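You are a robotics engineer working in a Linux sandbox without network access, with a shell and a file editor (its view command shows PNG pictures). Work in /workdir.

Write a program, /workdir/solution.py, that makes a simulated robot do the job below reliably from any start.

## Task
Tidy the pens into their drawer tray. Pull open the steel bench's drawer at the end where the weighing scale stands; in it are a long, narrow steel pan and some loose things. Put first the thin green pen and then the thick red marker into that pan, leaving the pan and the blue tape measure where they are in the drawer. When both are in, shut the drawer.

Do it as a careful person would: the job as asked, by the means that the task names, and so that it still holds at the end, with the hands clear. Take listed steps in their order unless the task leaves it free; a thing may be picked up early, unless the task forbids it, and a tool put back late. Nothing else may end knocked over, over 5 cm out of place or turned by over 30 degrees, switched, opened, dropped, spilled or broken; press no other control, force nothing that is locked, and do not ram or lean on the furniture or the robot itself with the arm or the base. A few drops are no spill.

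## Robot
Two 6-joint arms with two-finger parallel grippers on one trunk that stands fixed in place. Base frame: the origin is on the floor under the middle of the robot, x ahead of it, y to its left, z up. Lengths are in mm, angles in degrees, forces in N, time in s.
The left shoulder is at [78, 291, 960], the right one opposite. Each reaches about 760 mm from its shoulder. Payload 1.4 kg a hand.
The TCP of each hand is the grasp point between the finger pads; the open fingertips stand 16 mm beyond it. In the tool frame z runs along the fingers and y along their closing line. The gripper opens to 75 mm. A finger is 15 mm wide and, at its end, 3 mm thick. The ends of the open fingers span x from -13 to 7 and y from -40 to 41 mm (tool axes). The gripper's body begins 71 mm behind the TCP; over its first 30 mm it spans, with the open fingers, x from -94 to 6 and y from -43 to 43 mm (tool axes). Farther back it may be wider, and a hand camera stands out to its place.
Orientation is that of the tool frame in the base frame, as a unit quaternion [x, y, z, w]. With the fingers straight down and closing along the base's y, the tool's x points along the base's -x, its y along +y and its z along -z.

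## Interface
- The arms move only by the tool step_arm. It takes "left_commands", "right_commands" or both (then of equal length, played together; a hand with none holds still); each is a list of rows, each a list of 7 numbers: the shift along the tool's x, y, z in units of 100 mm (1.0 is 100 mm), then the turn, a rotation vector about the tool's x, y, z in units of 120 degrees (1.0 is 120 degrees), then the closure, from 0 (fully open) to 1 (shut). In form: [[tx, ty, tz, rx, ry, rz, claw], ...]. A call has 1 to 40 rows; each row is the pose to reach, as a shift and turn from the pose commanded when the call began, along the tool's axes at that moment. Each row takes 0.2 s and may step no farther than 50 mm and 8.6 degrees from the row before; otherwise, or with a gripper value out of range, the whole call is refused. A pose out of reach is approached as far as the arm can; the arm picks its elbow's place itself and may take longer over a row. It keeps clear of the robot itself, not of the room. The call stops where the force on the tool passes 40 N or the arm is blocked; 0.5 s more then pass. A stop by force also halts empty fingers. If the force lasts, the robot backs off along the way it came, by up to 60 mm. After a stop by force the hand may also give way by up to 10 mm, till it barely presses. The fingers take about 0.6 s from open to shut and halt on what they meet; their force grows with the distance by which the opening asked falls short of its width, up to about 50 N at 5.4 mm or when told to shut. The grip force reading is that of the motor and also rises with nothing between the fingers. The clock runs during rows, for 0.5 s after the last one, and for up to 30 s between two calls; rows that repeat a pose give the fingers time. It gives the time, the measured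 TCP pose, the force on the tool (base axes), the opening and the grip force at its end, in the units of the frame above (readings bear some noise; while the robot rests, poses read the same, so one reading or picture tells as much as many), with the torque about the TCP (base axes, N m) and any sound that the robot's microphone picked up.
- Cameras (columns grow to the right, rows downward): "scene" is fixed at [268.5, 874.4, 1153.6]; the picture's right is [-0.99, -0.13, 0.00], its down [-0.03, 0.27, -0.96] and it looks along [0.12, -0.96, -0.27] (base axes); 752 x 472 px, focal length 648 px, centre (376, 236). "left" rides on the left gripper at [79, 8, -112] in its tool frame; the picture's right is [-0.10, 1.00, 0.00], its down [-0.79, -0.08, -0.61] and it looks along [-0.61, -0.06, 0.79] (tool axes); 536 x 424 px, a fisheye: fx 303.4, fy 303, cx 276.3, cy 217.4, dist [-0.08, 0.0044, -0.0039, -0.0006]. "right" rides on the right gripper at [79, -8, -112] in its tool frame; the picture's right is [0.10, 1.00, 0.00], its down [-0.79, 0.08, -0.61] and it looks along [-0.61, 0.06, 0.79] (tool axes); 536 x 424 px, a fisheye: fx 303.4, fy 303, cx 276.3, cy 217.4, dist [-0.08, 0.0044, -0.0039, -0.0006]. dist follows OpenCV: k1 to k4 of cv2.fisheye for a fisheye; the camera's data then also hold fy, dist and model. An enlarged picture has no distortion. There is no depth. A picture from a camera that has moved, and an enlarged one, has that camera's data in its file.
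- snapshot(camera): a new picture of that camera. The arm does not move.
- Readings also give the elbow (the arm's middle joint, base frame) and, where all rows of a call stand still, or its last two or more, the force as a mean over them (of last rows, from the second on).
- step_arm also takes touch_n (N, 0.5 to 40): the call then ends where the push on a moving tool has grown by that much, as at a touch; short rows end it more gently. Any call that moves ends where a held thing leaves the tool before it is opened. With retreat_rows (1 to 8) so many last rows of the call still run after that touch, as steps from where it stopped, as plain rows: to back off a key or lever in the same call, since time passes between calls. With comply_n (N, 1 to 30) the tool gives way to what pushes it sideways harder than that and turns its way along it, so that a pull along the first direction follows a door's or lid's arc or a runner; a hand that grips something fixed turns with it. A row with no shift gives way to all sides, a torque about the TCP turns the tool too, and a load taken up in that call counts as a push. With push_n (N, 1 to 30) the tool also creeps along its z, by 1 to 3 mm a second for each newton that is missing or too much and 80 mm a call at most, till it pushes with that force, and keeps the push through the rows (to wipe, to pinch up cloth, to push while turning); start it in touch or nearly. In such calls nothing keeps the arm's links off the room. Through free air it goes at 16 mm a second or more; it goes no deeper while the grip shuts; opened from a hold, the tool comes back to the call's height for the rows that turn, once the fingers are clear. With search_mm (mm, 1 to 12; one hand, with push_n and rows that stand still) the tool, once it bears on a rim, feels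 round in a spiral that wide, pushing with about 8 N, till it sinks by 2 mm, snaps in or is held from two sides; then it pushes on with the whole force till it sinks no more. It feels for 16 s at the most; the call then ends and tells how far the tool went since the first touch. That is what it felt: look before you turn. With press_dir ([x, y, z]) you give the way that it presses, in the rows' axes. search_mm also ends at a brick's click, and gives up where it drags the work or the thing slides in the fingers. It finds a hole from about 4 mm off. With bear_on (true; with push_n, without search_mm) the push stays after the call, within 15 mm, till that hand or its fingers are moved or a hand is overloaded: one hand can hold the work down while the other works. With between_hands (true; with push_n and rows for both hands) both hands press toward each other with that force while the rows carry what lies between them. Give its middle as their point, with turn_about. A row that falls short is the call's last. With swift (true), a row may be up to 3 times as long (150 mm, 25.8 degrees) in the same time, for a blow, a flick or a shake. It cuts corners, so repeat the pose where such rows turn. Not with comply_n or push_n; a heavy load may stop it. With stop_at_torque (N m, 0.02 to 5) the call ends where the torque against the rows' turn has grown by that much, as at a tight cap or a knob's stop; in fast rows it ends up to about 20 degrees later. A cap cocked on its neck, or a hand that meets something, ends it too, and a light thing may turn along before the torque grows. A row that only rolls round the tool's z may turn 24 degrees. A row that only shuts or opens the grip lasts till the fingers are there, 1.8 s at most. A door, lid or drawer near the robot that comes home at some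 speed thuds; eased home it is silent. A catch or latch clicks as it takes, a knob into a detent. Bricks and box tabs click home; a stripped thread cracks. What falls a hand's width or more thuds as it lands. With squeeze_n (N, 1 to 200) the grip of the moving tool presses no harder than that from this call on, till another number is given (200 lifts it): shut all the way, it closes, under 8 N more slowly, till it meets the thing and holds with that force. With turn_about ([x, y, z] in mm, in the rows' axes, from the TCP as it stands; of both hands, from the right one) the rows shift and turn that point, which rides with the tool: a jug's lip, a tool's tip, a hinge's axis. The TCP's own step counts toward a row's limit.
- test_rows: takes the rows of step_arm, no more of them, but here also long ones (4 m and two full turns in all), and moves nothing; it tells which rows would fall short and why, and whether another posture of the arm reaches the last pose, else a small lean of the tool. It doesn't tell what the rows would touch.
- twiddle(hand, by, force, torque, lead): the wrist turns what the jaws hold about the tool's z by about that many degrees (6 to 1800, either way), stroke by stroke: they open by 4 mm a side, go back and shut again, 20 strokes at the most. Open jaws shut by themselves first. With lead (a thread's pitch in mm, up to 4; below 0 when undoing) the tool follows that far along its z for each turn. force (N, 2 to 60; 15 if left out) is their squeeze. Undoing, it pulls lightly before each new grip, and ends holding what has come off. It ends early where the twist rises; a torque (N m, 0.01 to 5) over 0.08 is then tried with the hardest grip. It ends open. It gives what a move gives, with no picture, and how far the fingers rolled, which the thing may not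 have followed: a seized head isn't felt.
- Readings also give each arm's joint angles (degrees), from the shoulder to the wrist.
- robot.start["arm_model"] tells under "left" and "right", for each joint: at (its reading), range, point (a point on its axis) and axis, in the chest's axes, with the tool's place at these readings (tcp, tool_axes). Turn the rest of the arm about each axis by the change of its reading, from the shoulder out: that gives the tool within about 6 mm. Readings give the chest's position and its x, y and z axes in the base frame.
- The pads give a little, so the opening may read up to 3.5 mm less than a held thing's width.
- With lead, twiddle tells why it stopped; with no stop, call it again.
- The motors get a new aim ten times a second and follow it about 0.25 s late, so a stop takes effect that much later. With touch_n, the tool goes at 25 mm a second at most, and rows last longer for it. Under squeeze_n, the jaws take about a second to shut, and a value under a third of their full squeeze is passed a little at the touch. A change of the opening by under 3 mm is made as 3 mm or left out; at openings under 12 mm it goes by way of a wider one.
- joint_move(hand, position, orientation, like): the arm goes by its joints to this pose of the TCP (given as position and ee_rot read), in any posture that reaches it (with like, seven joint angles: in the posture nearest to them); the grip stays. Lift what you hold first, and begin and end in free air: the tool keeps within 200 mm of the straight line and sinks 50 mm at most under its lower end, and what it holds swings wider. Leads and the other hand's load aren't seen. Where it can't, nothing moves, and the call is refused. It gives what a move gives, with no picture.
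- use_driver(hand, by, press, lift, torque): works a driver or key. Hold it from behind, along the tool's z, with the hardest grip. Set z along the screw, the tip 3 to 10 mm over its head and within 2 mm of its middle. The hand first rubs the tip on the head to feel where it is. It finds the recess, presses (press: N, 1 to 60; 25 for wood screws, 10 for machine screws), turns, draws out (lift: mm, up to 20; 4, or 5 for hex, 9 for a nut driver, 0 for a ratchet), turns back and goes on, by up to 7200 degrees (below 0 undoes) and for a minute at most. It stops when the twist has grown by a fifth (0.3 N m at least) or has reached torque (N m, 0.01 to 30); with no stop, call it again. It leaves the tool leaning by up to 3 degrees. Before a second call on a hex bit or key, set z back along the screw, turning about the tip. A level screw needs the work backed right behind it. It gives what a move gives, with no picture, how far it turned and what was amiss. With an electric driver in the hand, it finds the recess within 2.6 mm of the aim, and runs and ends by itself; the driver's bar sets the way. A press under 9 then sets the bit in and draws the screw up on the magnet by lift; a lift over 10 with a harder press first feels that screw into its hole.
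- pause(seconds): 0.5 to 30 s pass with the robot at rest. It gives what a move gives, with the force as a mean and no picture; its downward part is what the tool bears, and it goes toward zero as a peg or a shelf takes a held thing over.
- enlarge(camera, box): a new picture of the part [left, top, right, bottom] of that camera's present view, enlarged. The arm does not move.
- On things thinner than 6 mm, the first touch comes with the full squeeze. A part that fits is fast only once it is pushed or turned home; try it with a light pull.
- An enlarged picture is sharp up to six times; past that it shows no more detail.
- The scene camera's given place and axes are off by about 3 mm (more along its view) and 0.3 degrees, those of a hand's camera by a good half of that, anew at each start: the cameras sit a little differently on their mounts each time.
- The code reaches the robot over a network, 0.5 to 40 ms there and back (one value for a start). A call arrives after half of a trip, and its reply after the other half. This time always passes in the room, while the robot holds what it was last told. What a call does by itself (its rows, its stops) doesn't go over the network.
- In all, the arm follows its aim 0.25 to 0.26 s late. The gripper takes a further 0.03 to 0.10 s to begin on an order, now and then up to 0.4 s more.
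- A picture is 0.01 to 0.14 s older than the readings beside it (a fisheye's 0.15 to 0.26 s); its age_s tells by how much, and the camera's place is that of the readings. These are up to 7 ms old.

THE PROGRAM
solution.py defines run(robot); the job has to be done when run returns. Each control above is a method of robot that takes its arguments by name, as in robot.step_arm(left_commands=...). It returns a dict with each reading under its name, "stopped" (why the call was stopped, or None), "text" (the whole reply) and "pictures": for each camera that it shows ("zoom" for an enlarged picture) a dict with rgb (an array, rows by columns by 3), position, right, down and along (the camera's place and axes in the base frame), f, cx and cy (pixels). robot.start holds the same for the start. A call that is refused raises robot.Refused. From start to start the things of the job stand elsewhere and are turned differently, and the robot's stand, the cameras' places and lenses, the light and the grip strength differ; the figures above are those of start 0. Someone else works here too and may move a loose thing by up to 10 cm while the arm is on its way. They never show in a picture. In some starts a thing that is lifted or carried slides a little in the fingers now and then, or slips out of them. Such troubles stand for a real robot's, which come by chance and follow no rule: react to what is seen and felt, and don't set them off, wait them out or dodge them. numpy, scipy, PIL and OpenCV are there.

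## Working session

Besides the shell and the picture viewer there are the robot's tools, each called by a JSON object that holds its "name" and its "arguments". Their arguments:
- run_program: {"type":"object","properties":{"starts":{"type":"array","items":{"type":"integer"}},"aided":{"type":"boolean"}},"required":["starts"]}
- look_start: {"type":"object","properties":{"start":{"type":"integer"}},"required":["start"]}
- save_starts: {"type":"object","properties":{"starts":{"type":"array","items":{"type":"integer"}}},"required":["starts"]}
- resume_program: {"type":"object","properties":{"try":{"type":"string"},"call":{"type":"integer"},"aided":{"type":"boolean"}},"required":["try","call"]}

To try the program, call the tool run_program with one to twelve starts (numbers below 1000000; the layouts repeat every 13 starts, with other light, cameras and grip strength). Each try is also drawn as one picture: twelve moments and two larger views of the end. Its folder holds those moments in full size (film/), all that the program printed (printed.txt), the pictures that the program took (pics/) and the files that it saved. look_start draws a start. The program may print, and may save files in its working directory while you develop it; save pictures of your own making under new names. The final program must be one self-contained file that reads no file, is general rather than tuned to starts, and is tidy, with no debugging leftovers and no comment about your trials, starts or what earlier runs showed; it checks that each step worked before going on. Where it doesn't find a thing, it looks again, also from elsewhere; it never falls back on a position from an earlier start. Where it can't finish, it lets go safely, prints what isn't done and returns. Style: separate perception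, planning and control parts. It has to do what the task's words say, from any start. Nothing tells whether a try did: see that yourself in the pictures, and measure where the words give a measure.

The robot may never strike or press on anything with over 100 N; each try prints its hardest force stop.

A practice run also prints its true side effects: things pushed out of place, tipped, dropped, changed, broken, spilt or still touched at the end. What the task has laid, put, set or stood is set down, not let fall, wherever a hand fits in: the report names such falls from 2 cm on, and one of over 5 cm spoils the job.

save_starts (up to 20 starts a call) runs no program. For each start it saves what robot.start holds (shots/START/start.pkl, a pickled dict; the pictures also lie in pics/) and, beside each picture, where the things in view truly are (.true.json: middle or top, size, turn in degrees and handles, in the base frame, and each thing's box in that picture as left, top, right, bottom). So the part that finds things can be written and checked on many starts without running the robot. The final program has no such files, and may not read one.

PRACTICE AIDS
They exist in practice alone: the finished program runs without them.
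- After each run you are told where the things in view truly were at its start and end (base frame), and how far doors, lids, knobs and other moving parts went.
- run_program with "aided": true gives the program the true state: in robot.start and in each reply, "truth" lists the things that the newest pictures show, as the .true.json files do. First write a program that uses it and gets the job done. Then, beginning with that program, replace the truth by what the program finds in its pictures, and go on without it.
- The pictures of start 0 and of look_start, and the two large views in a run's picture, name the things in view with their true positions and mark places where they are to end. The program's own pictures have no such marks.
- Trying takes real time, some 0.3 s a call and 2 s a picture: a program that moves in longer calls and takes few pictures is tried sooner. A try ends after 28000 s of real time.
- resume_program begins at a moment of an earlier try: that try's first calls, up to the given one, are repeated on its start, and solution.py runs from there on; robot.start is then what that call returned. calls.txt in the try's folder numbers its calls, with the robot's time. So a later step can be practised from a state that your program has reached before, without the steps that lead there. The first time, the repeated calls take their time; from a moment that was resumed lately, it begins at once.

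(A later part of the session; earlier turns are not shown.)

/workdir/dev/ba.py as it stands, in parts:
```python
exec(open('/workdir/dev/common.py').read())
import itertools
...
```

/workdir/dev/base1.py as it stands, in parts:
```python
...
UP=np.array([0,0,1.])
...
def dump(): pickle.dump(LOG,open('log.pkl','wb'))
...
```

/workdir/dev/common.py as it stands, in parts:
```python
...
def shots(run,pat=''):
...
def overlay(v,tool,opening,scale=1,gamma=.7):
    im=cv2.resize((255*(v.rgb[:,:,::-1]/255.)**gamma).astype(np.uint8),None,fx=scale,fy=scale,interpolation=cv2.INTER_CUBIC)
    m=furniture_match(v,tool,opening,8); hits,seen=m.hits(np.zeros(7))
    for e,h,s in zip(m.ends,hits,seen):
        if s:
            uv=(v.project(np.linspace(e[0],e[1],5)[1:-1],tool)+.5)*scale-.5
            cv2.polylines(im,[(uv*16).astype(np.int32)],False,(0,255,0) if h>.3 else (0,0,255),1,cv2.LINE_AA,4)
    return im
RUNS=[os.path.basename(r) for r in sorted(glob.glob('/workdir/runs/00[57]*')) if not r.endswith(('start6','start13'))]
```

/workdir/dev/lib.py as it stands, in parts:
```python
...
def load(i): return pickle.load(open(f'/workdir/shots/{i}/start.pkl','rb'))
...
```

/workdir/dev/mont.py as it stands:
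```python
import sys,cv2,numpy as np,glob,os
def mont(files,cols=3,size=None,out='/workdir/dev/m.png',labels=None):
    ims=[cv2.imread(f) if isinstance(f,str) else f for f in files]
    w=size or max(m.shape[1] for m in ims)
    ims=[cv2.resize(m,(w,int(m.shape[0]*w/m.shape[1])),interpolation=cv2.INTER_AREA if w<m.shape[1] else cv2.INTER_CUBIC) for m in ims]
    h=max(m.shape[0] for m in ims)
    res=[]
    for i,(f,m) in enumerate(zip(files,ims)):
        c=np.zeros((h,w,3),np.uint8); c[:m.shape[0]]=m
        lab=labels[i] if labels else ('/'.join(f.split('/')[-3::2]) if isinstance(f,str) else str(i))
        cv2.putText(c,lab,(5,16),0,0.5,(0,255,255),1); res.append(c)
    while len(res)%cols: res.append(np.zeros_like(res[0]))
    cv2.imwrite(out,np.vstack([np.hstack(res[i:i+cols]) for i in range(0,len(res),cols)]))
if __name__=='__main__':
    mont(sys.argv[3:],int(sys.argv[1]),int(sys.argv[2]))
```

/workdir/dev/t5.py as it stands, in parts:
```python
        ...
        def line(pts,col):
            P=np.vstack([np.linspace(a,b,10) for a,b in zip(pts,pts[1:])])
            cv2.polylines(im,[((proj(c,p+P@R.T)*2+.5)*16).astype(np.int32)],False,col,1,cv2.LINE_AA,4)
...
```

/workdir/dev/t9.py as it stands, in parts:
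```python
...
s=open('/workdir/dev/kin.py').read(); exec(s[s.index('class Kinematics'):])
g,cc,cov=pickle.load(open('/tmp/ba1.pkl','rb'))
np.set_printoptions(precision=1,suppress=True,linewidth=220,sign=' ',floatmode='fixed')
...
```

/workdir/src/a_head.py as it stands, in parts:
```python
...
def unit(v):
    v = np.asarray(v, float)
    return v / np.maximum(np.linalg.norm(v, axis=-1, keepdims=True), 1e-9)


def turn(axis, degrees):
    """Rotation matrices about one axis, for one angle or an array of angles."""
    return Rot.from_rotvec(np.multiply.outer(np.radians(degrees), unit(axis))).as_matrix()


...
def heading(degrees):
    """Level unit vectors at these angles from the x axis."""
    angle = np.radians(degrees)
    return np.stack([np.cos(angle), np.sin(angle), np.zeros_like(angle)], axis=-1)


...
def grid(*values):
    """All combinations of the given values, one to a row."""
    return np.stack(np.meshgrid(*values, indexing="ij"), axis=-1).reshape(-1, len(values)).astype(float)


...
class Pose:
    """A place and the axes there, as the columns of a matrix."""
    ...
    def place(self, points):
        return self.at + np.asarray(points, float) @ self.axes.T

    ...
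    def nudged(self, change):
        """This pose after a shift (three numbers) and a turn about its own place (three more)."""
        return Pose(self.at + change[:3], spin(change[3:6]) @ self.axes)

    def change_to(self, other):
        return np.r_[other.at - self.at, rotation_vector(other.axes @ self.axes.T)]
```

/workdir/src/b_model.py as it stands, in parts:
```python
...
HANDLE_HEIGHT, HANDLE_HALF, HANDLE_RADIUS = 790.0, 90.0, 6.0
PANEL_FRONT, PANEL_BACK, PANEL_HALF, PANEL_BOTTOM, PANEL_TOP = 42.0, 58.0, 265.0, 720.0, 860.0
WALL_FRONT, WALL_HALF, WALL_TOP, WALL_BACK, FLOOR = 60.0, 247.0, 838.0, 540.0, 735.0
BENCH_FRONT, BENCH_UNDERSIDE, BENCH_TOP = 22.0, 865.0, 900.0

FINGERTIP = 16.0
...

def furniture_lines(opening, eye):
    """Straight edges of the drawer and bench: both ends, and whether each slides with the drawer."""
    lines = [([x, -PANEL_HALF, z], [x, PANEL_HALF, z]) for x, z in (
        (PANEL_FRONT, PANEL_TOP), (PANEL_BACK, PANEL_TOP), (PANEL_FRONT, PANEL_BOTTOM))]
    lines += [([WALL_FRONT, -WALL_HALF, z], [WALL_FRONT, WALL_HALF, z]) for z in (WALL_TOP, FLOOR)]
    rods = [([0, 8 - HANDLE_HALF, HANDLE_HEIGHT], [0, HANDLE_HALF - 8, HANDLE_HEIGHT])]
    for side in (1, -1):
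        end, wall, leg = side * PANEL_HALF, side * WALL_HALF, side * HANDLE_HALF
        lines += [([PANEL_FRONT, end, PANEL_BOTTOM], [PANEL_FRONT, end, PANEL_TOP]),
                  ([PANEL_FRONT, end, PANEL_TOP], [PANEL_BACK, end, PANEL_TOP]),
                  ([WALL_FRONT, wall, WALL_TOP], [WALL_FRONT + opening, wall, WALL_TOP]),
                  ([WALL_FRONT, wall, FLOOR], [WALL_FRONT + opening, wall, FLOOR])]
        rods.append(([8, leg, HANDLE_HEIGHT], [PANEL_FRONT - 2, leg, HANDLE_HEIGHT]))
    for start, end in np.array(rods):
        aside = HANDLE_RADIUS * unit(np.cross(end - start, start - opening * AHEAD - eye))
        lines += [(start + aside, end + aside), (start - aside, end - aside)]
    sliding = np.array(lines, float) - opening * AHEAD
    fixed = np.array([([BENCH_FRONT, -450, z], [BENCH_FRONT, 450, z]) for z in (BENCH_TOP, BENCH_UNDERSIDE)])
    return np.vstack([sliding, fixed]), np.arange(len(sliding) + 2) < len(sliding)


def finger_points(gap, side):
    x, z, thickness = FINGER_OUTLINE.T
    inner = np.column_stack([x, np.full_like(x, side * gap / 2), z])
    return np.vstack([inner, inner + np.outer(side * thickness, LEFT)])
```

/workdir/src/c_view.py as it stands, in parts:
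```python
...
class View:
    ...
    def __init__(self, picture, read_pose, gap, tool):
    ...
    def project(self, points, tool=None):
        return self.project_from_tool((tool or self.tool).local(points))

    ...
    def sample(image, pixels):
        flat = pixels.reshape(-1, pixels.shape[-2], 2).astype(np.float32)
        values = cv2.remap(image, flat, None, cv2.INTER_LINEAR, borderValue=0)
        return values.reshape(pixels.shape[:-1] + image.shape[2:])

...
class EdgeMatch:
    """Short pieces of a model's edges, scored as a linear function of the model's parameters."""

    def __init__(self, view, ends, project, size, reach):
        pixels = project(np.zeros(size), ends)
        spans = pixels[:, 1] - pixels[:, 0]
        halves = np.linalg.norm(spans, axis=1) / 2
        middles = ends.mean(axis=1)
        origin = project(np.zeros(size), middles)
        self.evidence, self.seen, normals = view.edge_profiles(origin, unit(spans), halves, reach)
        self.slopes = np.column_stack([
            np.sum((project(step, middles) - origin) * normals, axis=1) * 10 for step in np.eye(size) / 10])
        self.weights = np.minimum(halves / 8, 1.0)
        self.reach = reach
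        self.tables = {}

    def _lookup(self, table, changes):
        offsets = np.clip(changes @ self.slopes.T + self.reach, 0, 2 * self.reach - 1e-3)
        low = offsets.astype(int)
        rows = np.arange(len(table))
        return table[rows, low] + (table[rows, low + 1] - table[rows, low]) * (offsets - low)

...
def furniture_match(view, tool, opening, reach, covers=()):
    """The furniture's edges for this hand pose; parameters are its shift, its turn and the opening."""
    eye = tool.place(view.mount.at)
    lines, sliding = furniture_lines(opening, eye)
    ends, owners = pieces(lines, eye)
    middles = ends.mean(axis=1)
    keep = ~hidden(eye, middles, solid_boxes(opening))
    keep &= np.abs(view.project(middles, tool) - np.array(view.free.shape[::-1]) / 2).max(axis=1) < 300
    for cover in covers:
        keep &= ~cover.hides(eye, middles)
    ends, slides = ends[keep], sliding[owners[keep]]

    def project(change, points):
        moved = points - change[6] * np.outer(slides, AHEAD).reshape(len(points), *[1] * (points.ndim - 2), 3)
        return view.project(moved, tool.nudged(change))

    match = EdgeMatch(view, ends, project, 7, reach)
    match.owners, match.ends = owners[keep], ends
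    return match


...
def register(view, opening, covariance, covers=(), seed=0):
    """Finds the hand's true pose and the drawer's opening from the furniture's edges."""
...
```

View /workdir/dev/m.png

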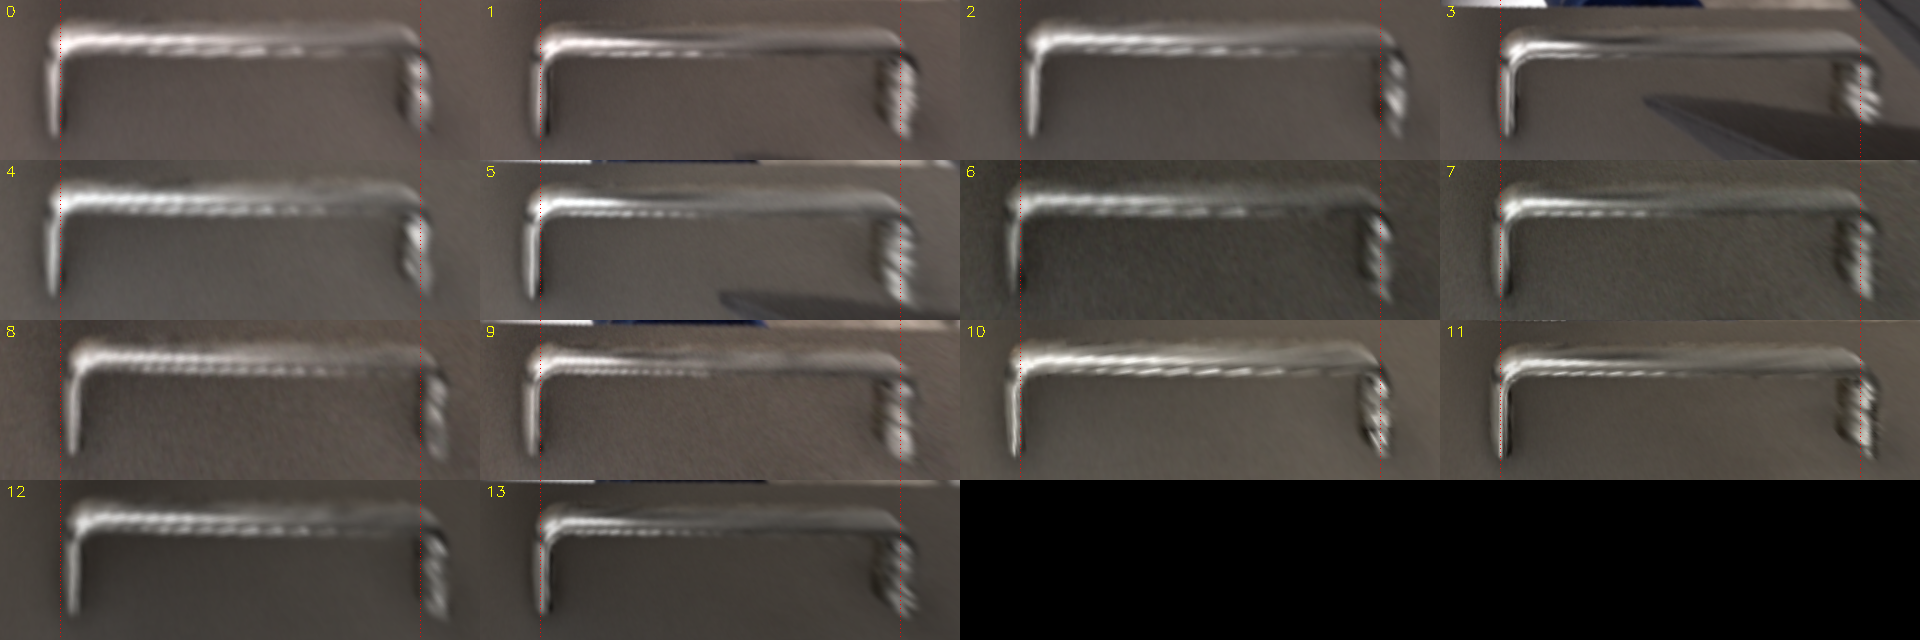

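```bash
cd /workdir && python3 - <<'EOF'
s=open('src/b_model.py').read()
s=s.replace("""PANEL_FRONT, PANEL_BACK, PANEL_HALF, PANEL_BOTTOM, PANEL_TOP = 42.0, 58.0, 265.0, 720.0, 860.0
WALL_FRONT, WALL_HALF, WALL_TOP, WALL_BACK, FLOOR = 60.0, 247.0, 838.0, 540.0, 735.0
BENCH_FRONT, BENCH_UNDERSIDE, BENCH_TOP = 22.0, 865.0, 900.0
""","""PANEL_FRONT, PANEL_BACK, PANEL_HALF, PANEL_BOTTOM, PANEL_TOP = 43.0, 58.0, 270.0, 718.5, 858.5
WALL_FRONT, WALL_HALF, WALL_TOP, WALL_BACK, FLOOR = 62.0, 243.0, 833.0, 540.0, 735.0
BENCH_FRONT, BENCH_UNDERSIDE, BENCH_TOP = 25.5, 863.5, 897.0
""")
a=s.index('def furniture_lines'); b=s.index('def finger_points')
s=s[:a]+'''def furniture_lines(opening, eye):
    """Straight edges of the drawer and the bench as the eye sees them: both ends of each,
    whether it slides with the drawer, and for the handle's outlines the way out of the rod."""
    lines = [([x, -PANEL_HALF, z], [x, PANEL_HALF, z]) for x, z in (
        (PANEL_FRONT, PANEL_TOP), (PANEL_BACK, PANEL_TOP), (PANEL_FRONT, PANEL_BOTTOM))]
    lines += [([WALL_FRONT, -WALL_HALF, z], [WALL_FRONT, WALL_HALF, z]) for z in (WALL_TOP, FLOOR)]
    rods = [([0, 15 - HANDLE_HALF, HANDLE_HEIGHT], [0, HANDLE_HALF - 15, HANDLE_HEIGHT])]
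    for side in (1, -1):
        end, wall, leg = side * PANEL_HALF, side * WALL_HALF, side * HANDLE_HALF
        lines += [([PANEL_FRONT, end, PANEL_BOTTOM], [PANEL_FRONT, end, PANEL_TOP]),
                  ([PANEL_FRONT, end, PANEL_TOP], [PANEL_BACK, end, PANEL_TOP]),
                  ([WALL_FRONT, wall, WALL_TOP], [WALL_FRONT + opening, wall, WALL_TOP]),
                  ([WALL_FRONT, wall, FLOOR], [WALL_FRONT + opening, wall, FLOOR])]
        rods.append(([12, leg, HANDLE_HEIGHT], [PANEL_FRONT - 4, leg, HANDLE_HEIGHT]))
    outward = [np.zeros(3)] * len(lines)
    for start, end in np.array(rods):
        aside = HANDLE_RADIUS * unit(np.cross(end - start, start - opening * AHEAD - eye))
        lines += [(start + aside, end + aside), (start - aside, end - aside)]
        outward += [aside, -aside]
    sliding = np.array(lines, float) - opening * AHEAD
    fixed = np.array([([BENCH_FRONT, -450, z], [BENCH_FRONT, 450, z]) for z in (BENCH_TOP, BENCH_UNDERSIDE)])
    return (np.vstack([sliding, fixed]), np.arange(len(sliding) + 2) < len(sliding),
            np.vstack([outward, np.zeros((2, 3))]))


'''+s[b:]
open('src/b_model.py','w').write(s)
s=open('src/c_view.py').read()
s=s.replace("def __init__(self, view, ends, project, size, reach):","def __init__(self, view, ends, project, size, reach, outward=None):")
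s=s.replace("""        self.weights = np.minimum(halves / 8, 1.0)
""","""        if outward is not None:
            self._prefer_outlines(np.sum((project(np.zeros(size), middles + outward) - origin) * normals, axis=1))
        self.weights = np.minimum(halves / 8, 1.0)
""")
s=s.replace("""    def _lookup(self""","""    def _prefer_outlines(self, radii):
        \"\"\"A shiny rod is full of edges; its outline is the one with none just outside it.\"\"\"
        for row, radius in zip(self.evidence, radii):
            if abs(radius) > 1:
                outside = np.max([ndimage.shift(row, -np.sign(radius) * step, order=0)
                                  for step in range(2, round(abs(radius)) + 3)], axis=0)
                row *= 1 - 0.8 * outside

    def _lookup(self""")
s=s.replace("lines, sliding = furniture_lines","lines, sliding, outward = furniture_lines")
s=s.replace("EdgeMatch(view, ends, project, 7, reach)","EdgeMatch(view, ends, project, 7, reach, outward[owners[keep]])")
open('src/c_view.py','w').write(s)
EOF
cat > dev/t10.py <<'EOF'
exec(open('/workdir/dev/common.py').read())
from multiprocessing import Pool
C=np.diag(np.array([5,5,5,2.5,2.5,2.5,.5])**2)
def job(run):
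    out={}
    for v in shots(run):
        r=register(v,v.opening,C); out[v.name]=(v.tool.change_to(r.tool),r.score,r.share,r.information,v.side,v.q,v.read)
    return out
with Pool(2) as p: R={k:x for o in p.map(job,RUNS) for k,x in o.items()}
pickle.dump({k:x[:6] for k,x in R.items()},open('/tmp/reg.pkl','wb'))
for k,x in list(R.items())[:int(sys.argv[1])]: print('%-24s'%k,' '.join('%6.1f'%a for a in x[0]),' score %.0f share %.2f'%x[1:3])
EOF
python3 - <<'EOF'
s=open('/workdir/dev/common.py').read()
open('/workdir/dev/common.py','w').write(s)
EOF
sed -i 's/r=register(v,v.opening,C); out\[v.name\]=(v.tool.change_to(r.tool),r.score,r.share,r.information,v.side,v.q,v.read)/r=register(v,v.opening,C); out[v.name]=(v.tool.change_to(r.tool),r.score,r.share,r.information,v.side,v.q)/' dev/t10.py
time python3 dev/t10.py 98
```

```text
005_start1:view0          -11.3   -1.4   -3.5   -0.9   -1.9   -2.7  score 19 share 0.66
005_start1:view1            3.7    5.4   -5.5   -0.6    0.6   -1.3  score 23 share 0.70
005_start1:view2           -1.9    4.1   -2.3   -0.9    0.9   -1.9  score 37 share 0.74
005_start1:view3           -2.7    2.8   -5.8   -1.1   -1.6   -2.0  score 31 share 0.62
005_start1:view4            8.0    2.1   -4.8   -2.1   -1.8   -0.2  score 25 share 0.58
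005_start1:view5           11.8   -0.8   -3.2   -0.9   -2.3    0.7  score 24 share 0.67
005_start1:lookleft0        2.1    4.6    1.3   -1.3    1.4    1.1  score 41 share 0.85
005_start1:lookleft1       -0.4   -0.0    3.2   -1.0    1.8    0.5  score 53 share 0.81
005_start1:lookleft2       -2.3   -0.1    4.3   -1.5    0.3    0.5  score 59 share 0.79
005_start1:lookleft3        2.7   -1.9    3.6   -0.5    1.8    0.7  score 42 share 0.85
005_start1:lookright0       0.1   -2.6   -2.6   -2.4    0.6   -1.0  score 46 share 0.88
005_start1:lookright1       3.6    0.1    0.1   -2.6    0.3   -0.6  score 55 share 0.76
005_start1:lookright2       3.7    4.3    1.5   -3.2    0.1   -0.3  score 57 share 0.76
005_start1:lookright3       3.5   -0.0   -7.3   -4.0    0.9    0.5  score 41 share 0.88
005_start2:view0            5.7   -2.2   -8.8   -3.2    4.8   -1.2  score 19 share 0.71
005_start2:view1            7.1   -4.4  -14.0   -2.6    5.5   -0.1  score 22 share 0.69
005_start2:view2            5.0   -5.4  -15.6   -1.8    5.6   -0.2  score 35 share 0.75
005_start2:view3            3.0    6.9  -18.4   -1.6    6.1    0.3  score 26 share 0.63
005_start2:view4            3.4    1.8   -8.2   -2.4    4.4    0.1  score 22 share 0.58
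005_start2:view5           12.2    0.5   -7.9   -3.5    3.1   -0.3  score 22 share 0.66
005_start2:lookleft0        2.0    1.4   -0.7    0.8    3.0    3.0  score 35 share 0.81
005_start2:lookleft1        0.6    1.6   -0.4    0.8    2.3    2.5  score 55 share 0.86
005_start2:lookleft2        0.8    0.2    2.1    0.4    1.2    2.7  score 50 share 0.79
005_start2:lookleft3        4.0    1.2   -2.8    1.6    2.4    2.2  score 46 share 0.90
005_start2:lookright0       0.9  -11.6   -0.4   -0.8    5.5   -0.5  score 37 share 0.80
005_start2:lookright1      -3.5   -7.9   -1.6   -0.7    4.8   -0.2  score 57 share 0.82
005_start2:lookright2      -0.7   -6.0    2.7   -0.3    4.3   -0.3  score 70 share 0.86
005_start2:lookright3       4.4   -0.5    0.0   -1.5    5.1    0.3  score 42 share 0.90
007_start10:view0           1.5   -0.9   -0.9   -3.1    1.2    0.3  score 17 share 0.56
007_start10:view1          -1.2    5.7   -3.1   -3.0    2.1    0.7  score 21 share 0.64
007_start10:view2          -0.2    4.8   -5.0   -2.9    2.6    0.7  score 38 share 0.75
007_start10:view3          -0.8   -3.6   -9.9   -2.8    0.0    0.6  score 30 share 0.66
007_start10:view4           4.7    4.3   -3.6   -2.1    0.3    2.1  score 28 share 0.54
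007_start10:view5           5.0    5.4   -2.7   -2.2    0.8    2.2  score 26 share 0.55
007_start10:lookleft0      -1.5    0.3   -2.1   -2.0    0.7    5.5  score 39 share 0.78
007_start10:lookleft1      -0.5    3.0   -2.7   -1.0    0.1    5.0  score 62 share 0.77
007_start10:lookleft2      -0.8    2.2   -8.3   -1.8    0.2    3.9  score 63 share 0.80
007_start10:lookleft3       0.6    2.8   -3.0   -2.2    2.9    4.9  score 66 share 0.77
007_start10:lookright0     -4.0   -0.7   -2.0   -1.4    0.3    1.0  score 59 share 0.88
007_start10:lookright1     -1.3    3.0   -3.8   -1.5    1.7    3.1  score 55 share 0.72
007_start10:lookright2     -1.1    1.1   -2.8   -1.2    2.3    2.9  score 60 share 0.80
007_start10:lookright3      2.0    5.7   -4.0   -1.7    1.8    2.8  score 51 share 0.89
007_start11:view0          -2.5   -1.9    1.0    1.5   -0.6    0.2  score 19 share 0.66
007_start11:view1          -3.6    4.4    4.6    1.4   -0.3   -0.0  score 22 share 0.67
007_start11:view2          -6.6    2.3    7.0    0.6    0.2   -0.2  score 29 share 0.74
007_start11:view3          -0.7   -2.2    4.2    0.3    2.0   -0.4  score 25 share 0.56
007_start11:view4          -1.7   -2.4    4.4    0.9   -0.6    0.2  score 28 share 0.57
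007_start11:view5          -1.5   -3.5    3.5    1.2   -0.3    0.7  score 26 share 0.61
007_start11:lookleft0       0.9   10.0   -3.2    1.1    5.8   -1.6  score 40 share 0.85
007_start11:lookleft1      -1.7   12.2   -4.0    1.1    5.6   -1.5  score 58 share 0.87
007_start11:lookleft2      -2.7   -1.1   -4.8    1.7    5.7   -1.5  score 57 share 0.89
007_start11:lookleft3     -11.5   14.9   -9.7    1.2    3.3   -1.7  score 56 share 0.84
007_start11:lookright0      0.4   -1.3    4.2    0.8   -0.8   -0.9  score 54 share 0.85
007_start11:lookright1     -2.4    4.7    0.0   -2.2   -1.1    0.4  score 59 share 0.72
007_start11:lookright2     -2.1   -3.7    0.0    0.7   -1.9    0.3  score 58 share 0.85
007_start11:lookright3      1.1    2.6    4.5   -0.1   -0.7    0.1  score 53 share 0.92
007_start12:view0          -5.8    1.1    2.3   -2.2   -0.0    2.0  score 18 share 0.59
007_start12:view1           0.6    5.6   -0.0   -1.8    0.2    3.4  score 19 share 0.62
007_start12:view2          -4.1    4.1    2.6   -2.6    0.2    3.2  score 25 share 0.65
007_start12:view3           1.2   -1.5   -1.4   -2.7    0.6    2.7  score 31 share 0.64
007_start12:view4           2.1   -3.0   -1.4    0.1   -0.9    4.0  score 30 share 0.63
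007_start12:view5          -2.0    2.7    5.4   -0.6    1.2    3.5  score 25 share 0.61
007_start12:lookleft0       2.8    3.7    0.5   -0.4    0.3    1.3  score 60 share 0.92
007_start12:lookleft1       0.7   -2.0   -1.1    0.1    0.6   -1.8  score 60 share 0.84
007_start12:lookleft2      -0.3   -4.4   -0.6   -0.0    0.5   -0.5  score 65 share 0.84
007_start12:lookleft3       1.0   -3.1   -1.1   -0.2    0.4   -1.1  score 52 share 0.87
007_start12:lookright0      2.3    2.9   -1.5    0.7   -0.4    2.8  score 62 share 0.89
007_start12:lookright1      1.2    1.6   -1.4    0.7   -0.2    4.6  score 64 share 0.83
007_start12:lookright2      0.9    1.1   -3.1    1.0   -0.2    4.5  score 62 share 0.80
007_start12:lookright3     -1.3    3.0   -0.8    0.8   -0.7    4.7  score 50 share 0.88
007_start17:view0          -3.1    2.5    3.4   -0.9   -0.6   -2.0  score 21 share 0.65
007_start17:view1          -1.4    6.9   -0.8   -0.8   -0.1   -1.1  score 23 share 0.68
007_start17:view2          -3.6    6.5    3.1   -0.8    0.4   -0.5  score 31 share 0.78
007_start17:view3          -0.2    7.0    0.1   -1.0    1.5   -1.0  score 36 share 0.72
007_start17:view4           2.6    4.7    0.3   -1.2   -1.0   -0.1  score 31 share 0.61
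007_start17:view5           4.0    0.5    0.1   -1.2   -1.2   -0.1  score 30 share 0.64
007_start17:lookleft0       0.6    2.4    2.1    0.8   -2.3    0.6  score 45 share 0.81
007_start17:lookleft1      -0.1    2.5    2.5    0.8   -2.0    0.6  score 45 share 0.81
007_start17:lookleft2       0.4    1.1    4.2    1.2   -1.3    0.6  score 44 share 0.83
007_start17:lookleft3      -0.1   -2.2   -2.1    1.4   -1.1    0.5  score 47 share 0.82
007_start17:lookright0     -1.8   -1.8    1.1   -0.6   -1.0   -1.3  score 59 share 0.88
007_start17:lookright1    -10.3    7.3    4.7   -2.7    0.1    0.7  score 52 share 0.68
007_start17:lookright2      4.9    1.0   -1.9   -1.8    0.1    1.6  score 51 share 0.80
007_start17:lookright3      3.8    1.5   -2.9   -1.5    0.9    0.9  score 48 share 0.87
007_start20:view0          -7.5   -0.6   -1.0    2.2   -1.1    1.0  score 19 share 0.71
007_start20:view1          -3.4    6.3    3.8    0.9   -0.7    2.4  score 22 share 0.68
007_start20:view2          -6.4    3.7    9.6    0.4   -0.3    1.9  score 28 share 0.71
007_start20:view3          -0.4    3.9    5.7   -0.0    0.7    1.9  score 29 share 0.57
007_start20:view4           2.2    3.5    2.3    2.3   -3.0    1.9  score 33 share 0.63
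007_start20:view5          -2.1    2.8   -0.6    2.2   -0.7    1.7  score 32 share 0.60
007_start20:lookleft0       2.4    6.9   -0.3    1.3    3.5   -2.4  score 35 share 0.82
007_start20:lookleft1       2.4    7.0   -1.3    1.3    3.1   -2.6  score 54 share 0.85
007_start20:lookleft2       0.8   -4.7   -2.3    1.9    3.1   -2.6  score 53 share 0.83
007_start20:lookleft3      -5.5   -1.6   -5.8    1.7    3.1   -3.2  score 44 share 0.81
007_start20:lookright0     -0.2   -3.5    1.1    2.6   -2.1   -0.6  score 57 share 0.86
007_start20:lookright1     -0.1    3.5   -0.1    1.8   -2.0    2.9  score 60 share 0.79
007_start20:lookright2     -1.1   -3.3   -3.8    2.5   -1.8    2.9  score 58 share 0.80
007_start20:lookright3      1.0    2.7    4.5    2.2   -1.9    2.4  score 52 share 0.84
real	0m31.932s
user	0m57.635s
sys	0m2.986s
```

```bash
cd /workdir && cat > dev/t11.py <<'EOF'
exec(open('/workdir/dev/common.py').read())
R=pickle.load(open('/tmp/reg.pkl','rb'))
ims=[];lab=[]
for run,pat in [a.split(':') for a in sys.argv[1:]]:
  for v in shots(run,pat):
    t=v.tool.nudged(R[v.name][0]); im=overlay(v,t,v.opening,2)
    for n,l in (('pen',71),('marker pen',67.5)):
        c,yaw=v.truth[n]
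        for s in (-l,l): cv2.circle(im,tuple(int(x) for x in (v.project(c+heading(yaw)*s,t)+.5)*2),3,(255,255,0),1)
    ims.append(im); lab.append(v.name)
mont(ims,2,labels=lab)
EOF
python3 dev/t11.py 007_start11:lookleft3 007_start11:lookleft2 007_start17:lookright1 007_start11:lookright1
```

```text
(no output)
```

View /workdir/dev/m.png

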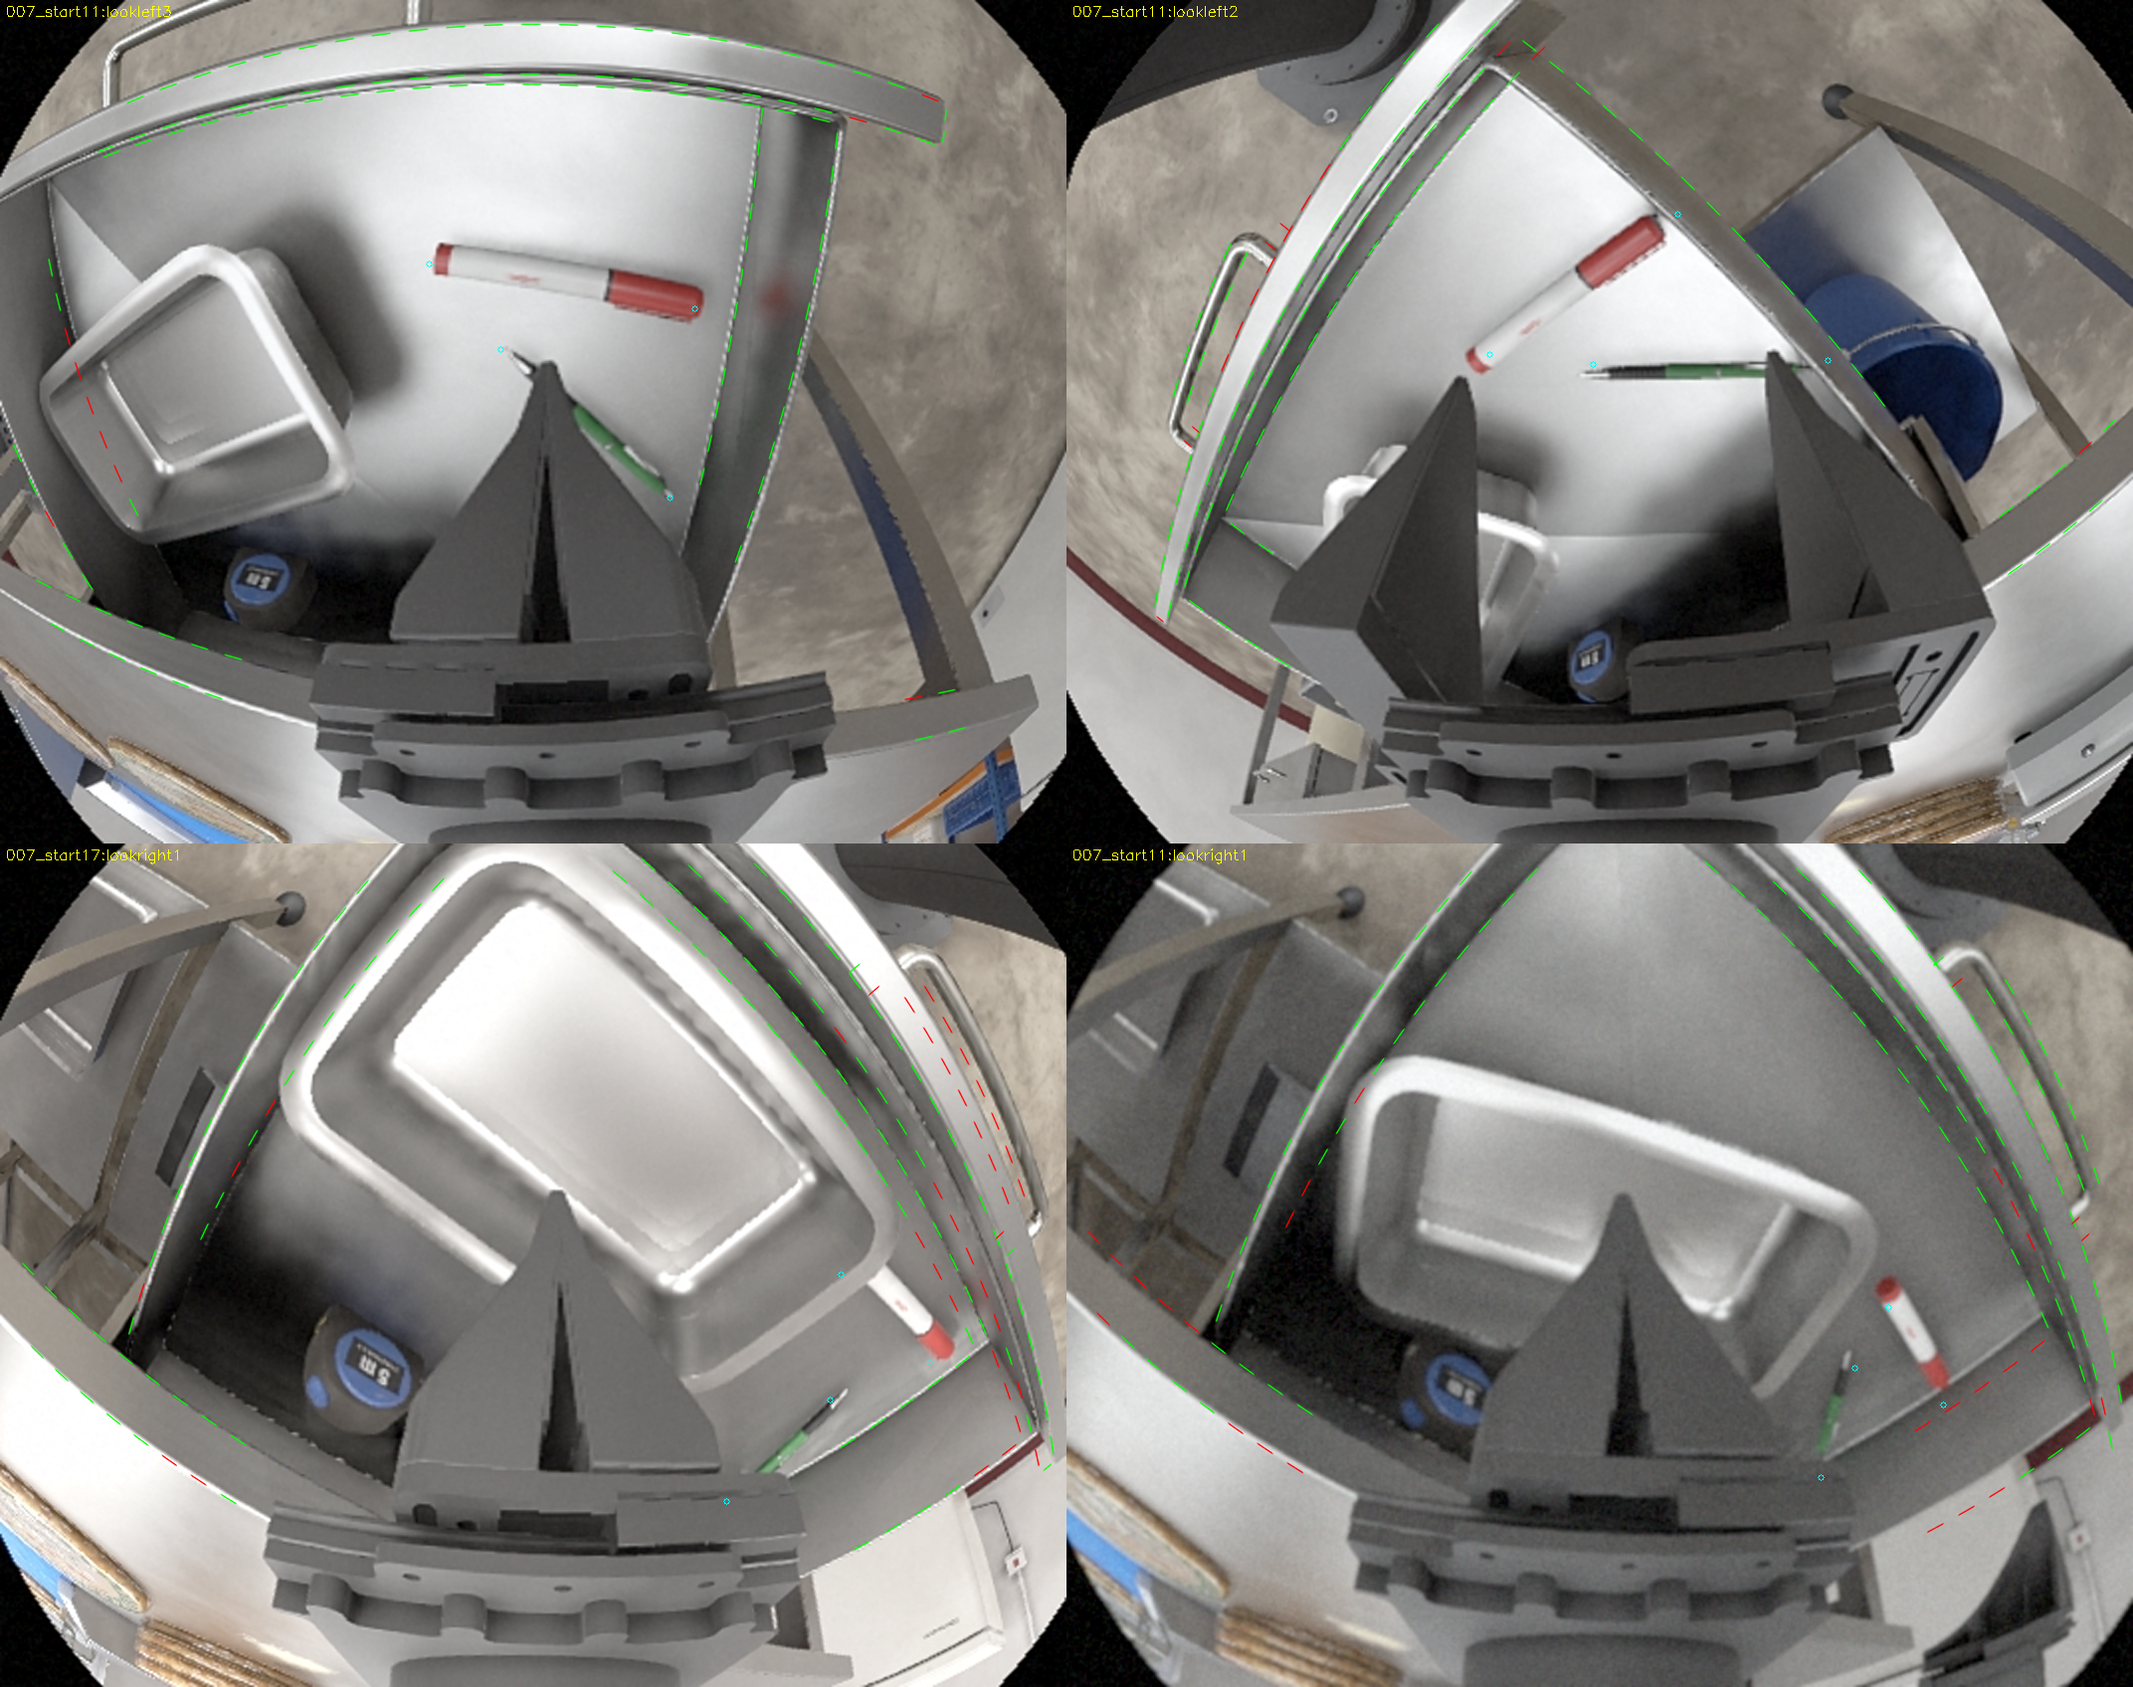

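```bash
cd /workdir && cat > dev/t12.py <<'EOF'
exec(open('/workdir/dev/common.py').read())
g,cc,cov=pickle.load(open('/tmp/ba1.pkl','rb'))
rows=[]
for run in RUNS:
  for v in shots(run,'lookleft'):
    t=v.tool.nudged(cc[v.name]); ims=[]
    for n in ('pen','marker pen'):
        c,yaw=v.truth[n]; P=Pose(c,turn(UP,yaw)).place(grid(np.arange(-85,85,.25),np.arange(-18,18,.25),[0])).reshape(680,144,3).transpose(1,0,2)
        px=v.project(P,t); ok=v.sample(v.free,px).mean()>.97 and np.linalg.norm(c-v.eye)<380
        ims.append(v.sample(v.rgb[:,:,::-1].copy(),px) if ok else None)
    rows.append(ims)
out=[]
for k in (0,1):
    L=[r[k] for r in rows if r[k] is not None][:11]; L.append(np.mean(L,0).astype(np.uint8))
    L=[l.copy() for l in L]
    for s in range(-80,81,10): cv2.line(L[-1],((s+85)*4,0),((s+85)*4,20 if s else 40),(255,0,0)); cv2.putText(L[-1],str(s),((s+85)*4-12,135),0,.4,(255,0,0))
    out.append(np.vstack(L))
n=min(len(o) for o in out); cv2.imwrite('dev/m.png',np.hstack([o[-n:] for o in out]))
EOF
python3 dev/t12.py; python3 - <<'EOF'
import pickle
s=pickle.load(open('/workdir/shots/0/start.pkl','rb'))
print(s['arm_model']['left']['range'], s['arm_model']['right']['range']); print([k for k in s])
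EOF
```

```text
[[-148.0, 173.0], [-88.0, 118.0], [0.0, 0.0], [2.0, 175.0], [-88.0, 88.0], [2.0, 178.0], [-118.0, 118.0]] [[-148.0, 173.0], [-88.0, 118.0], [0.0, 0.0], [2.0, 175.0], [-88.0, 88.0], [2.0, 178.0], [-118.0, 118.0]]
['stopped', 'text', 't', 'left_position', 'left_ee_rot', 'left_wrist_force', 'left_ft_torque', 'left_finger_gap', 'left_grasp_force', 'left_joint angles', 'left_elbow', 'right_position', 'right_ee_rot', 'right_wrist_force', 'right_ft_torque', 'right_finger_gap', 'right_grasp_force', 'right_joint angles', 'right_elbow', 'chest position', 'chest axes', 'pictures', 'arm_model']
```

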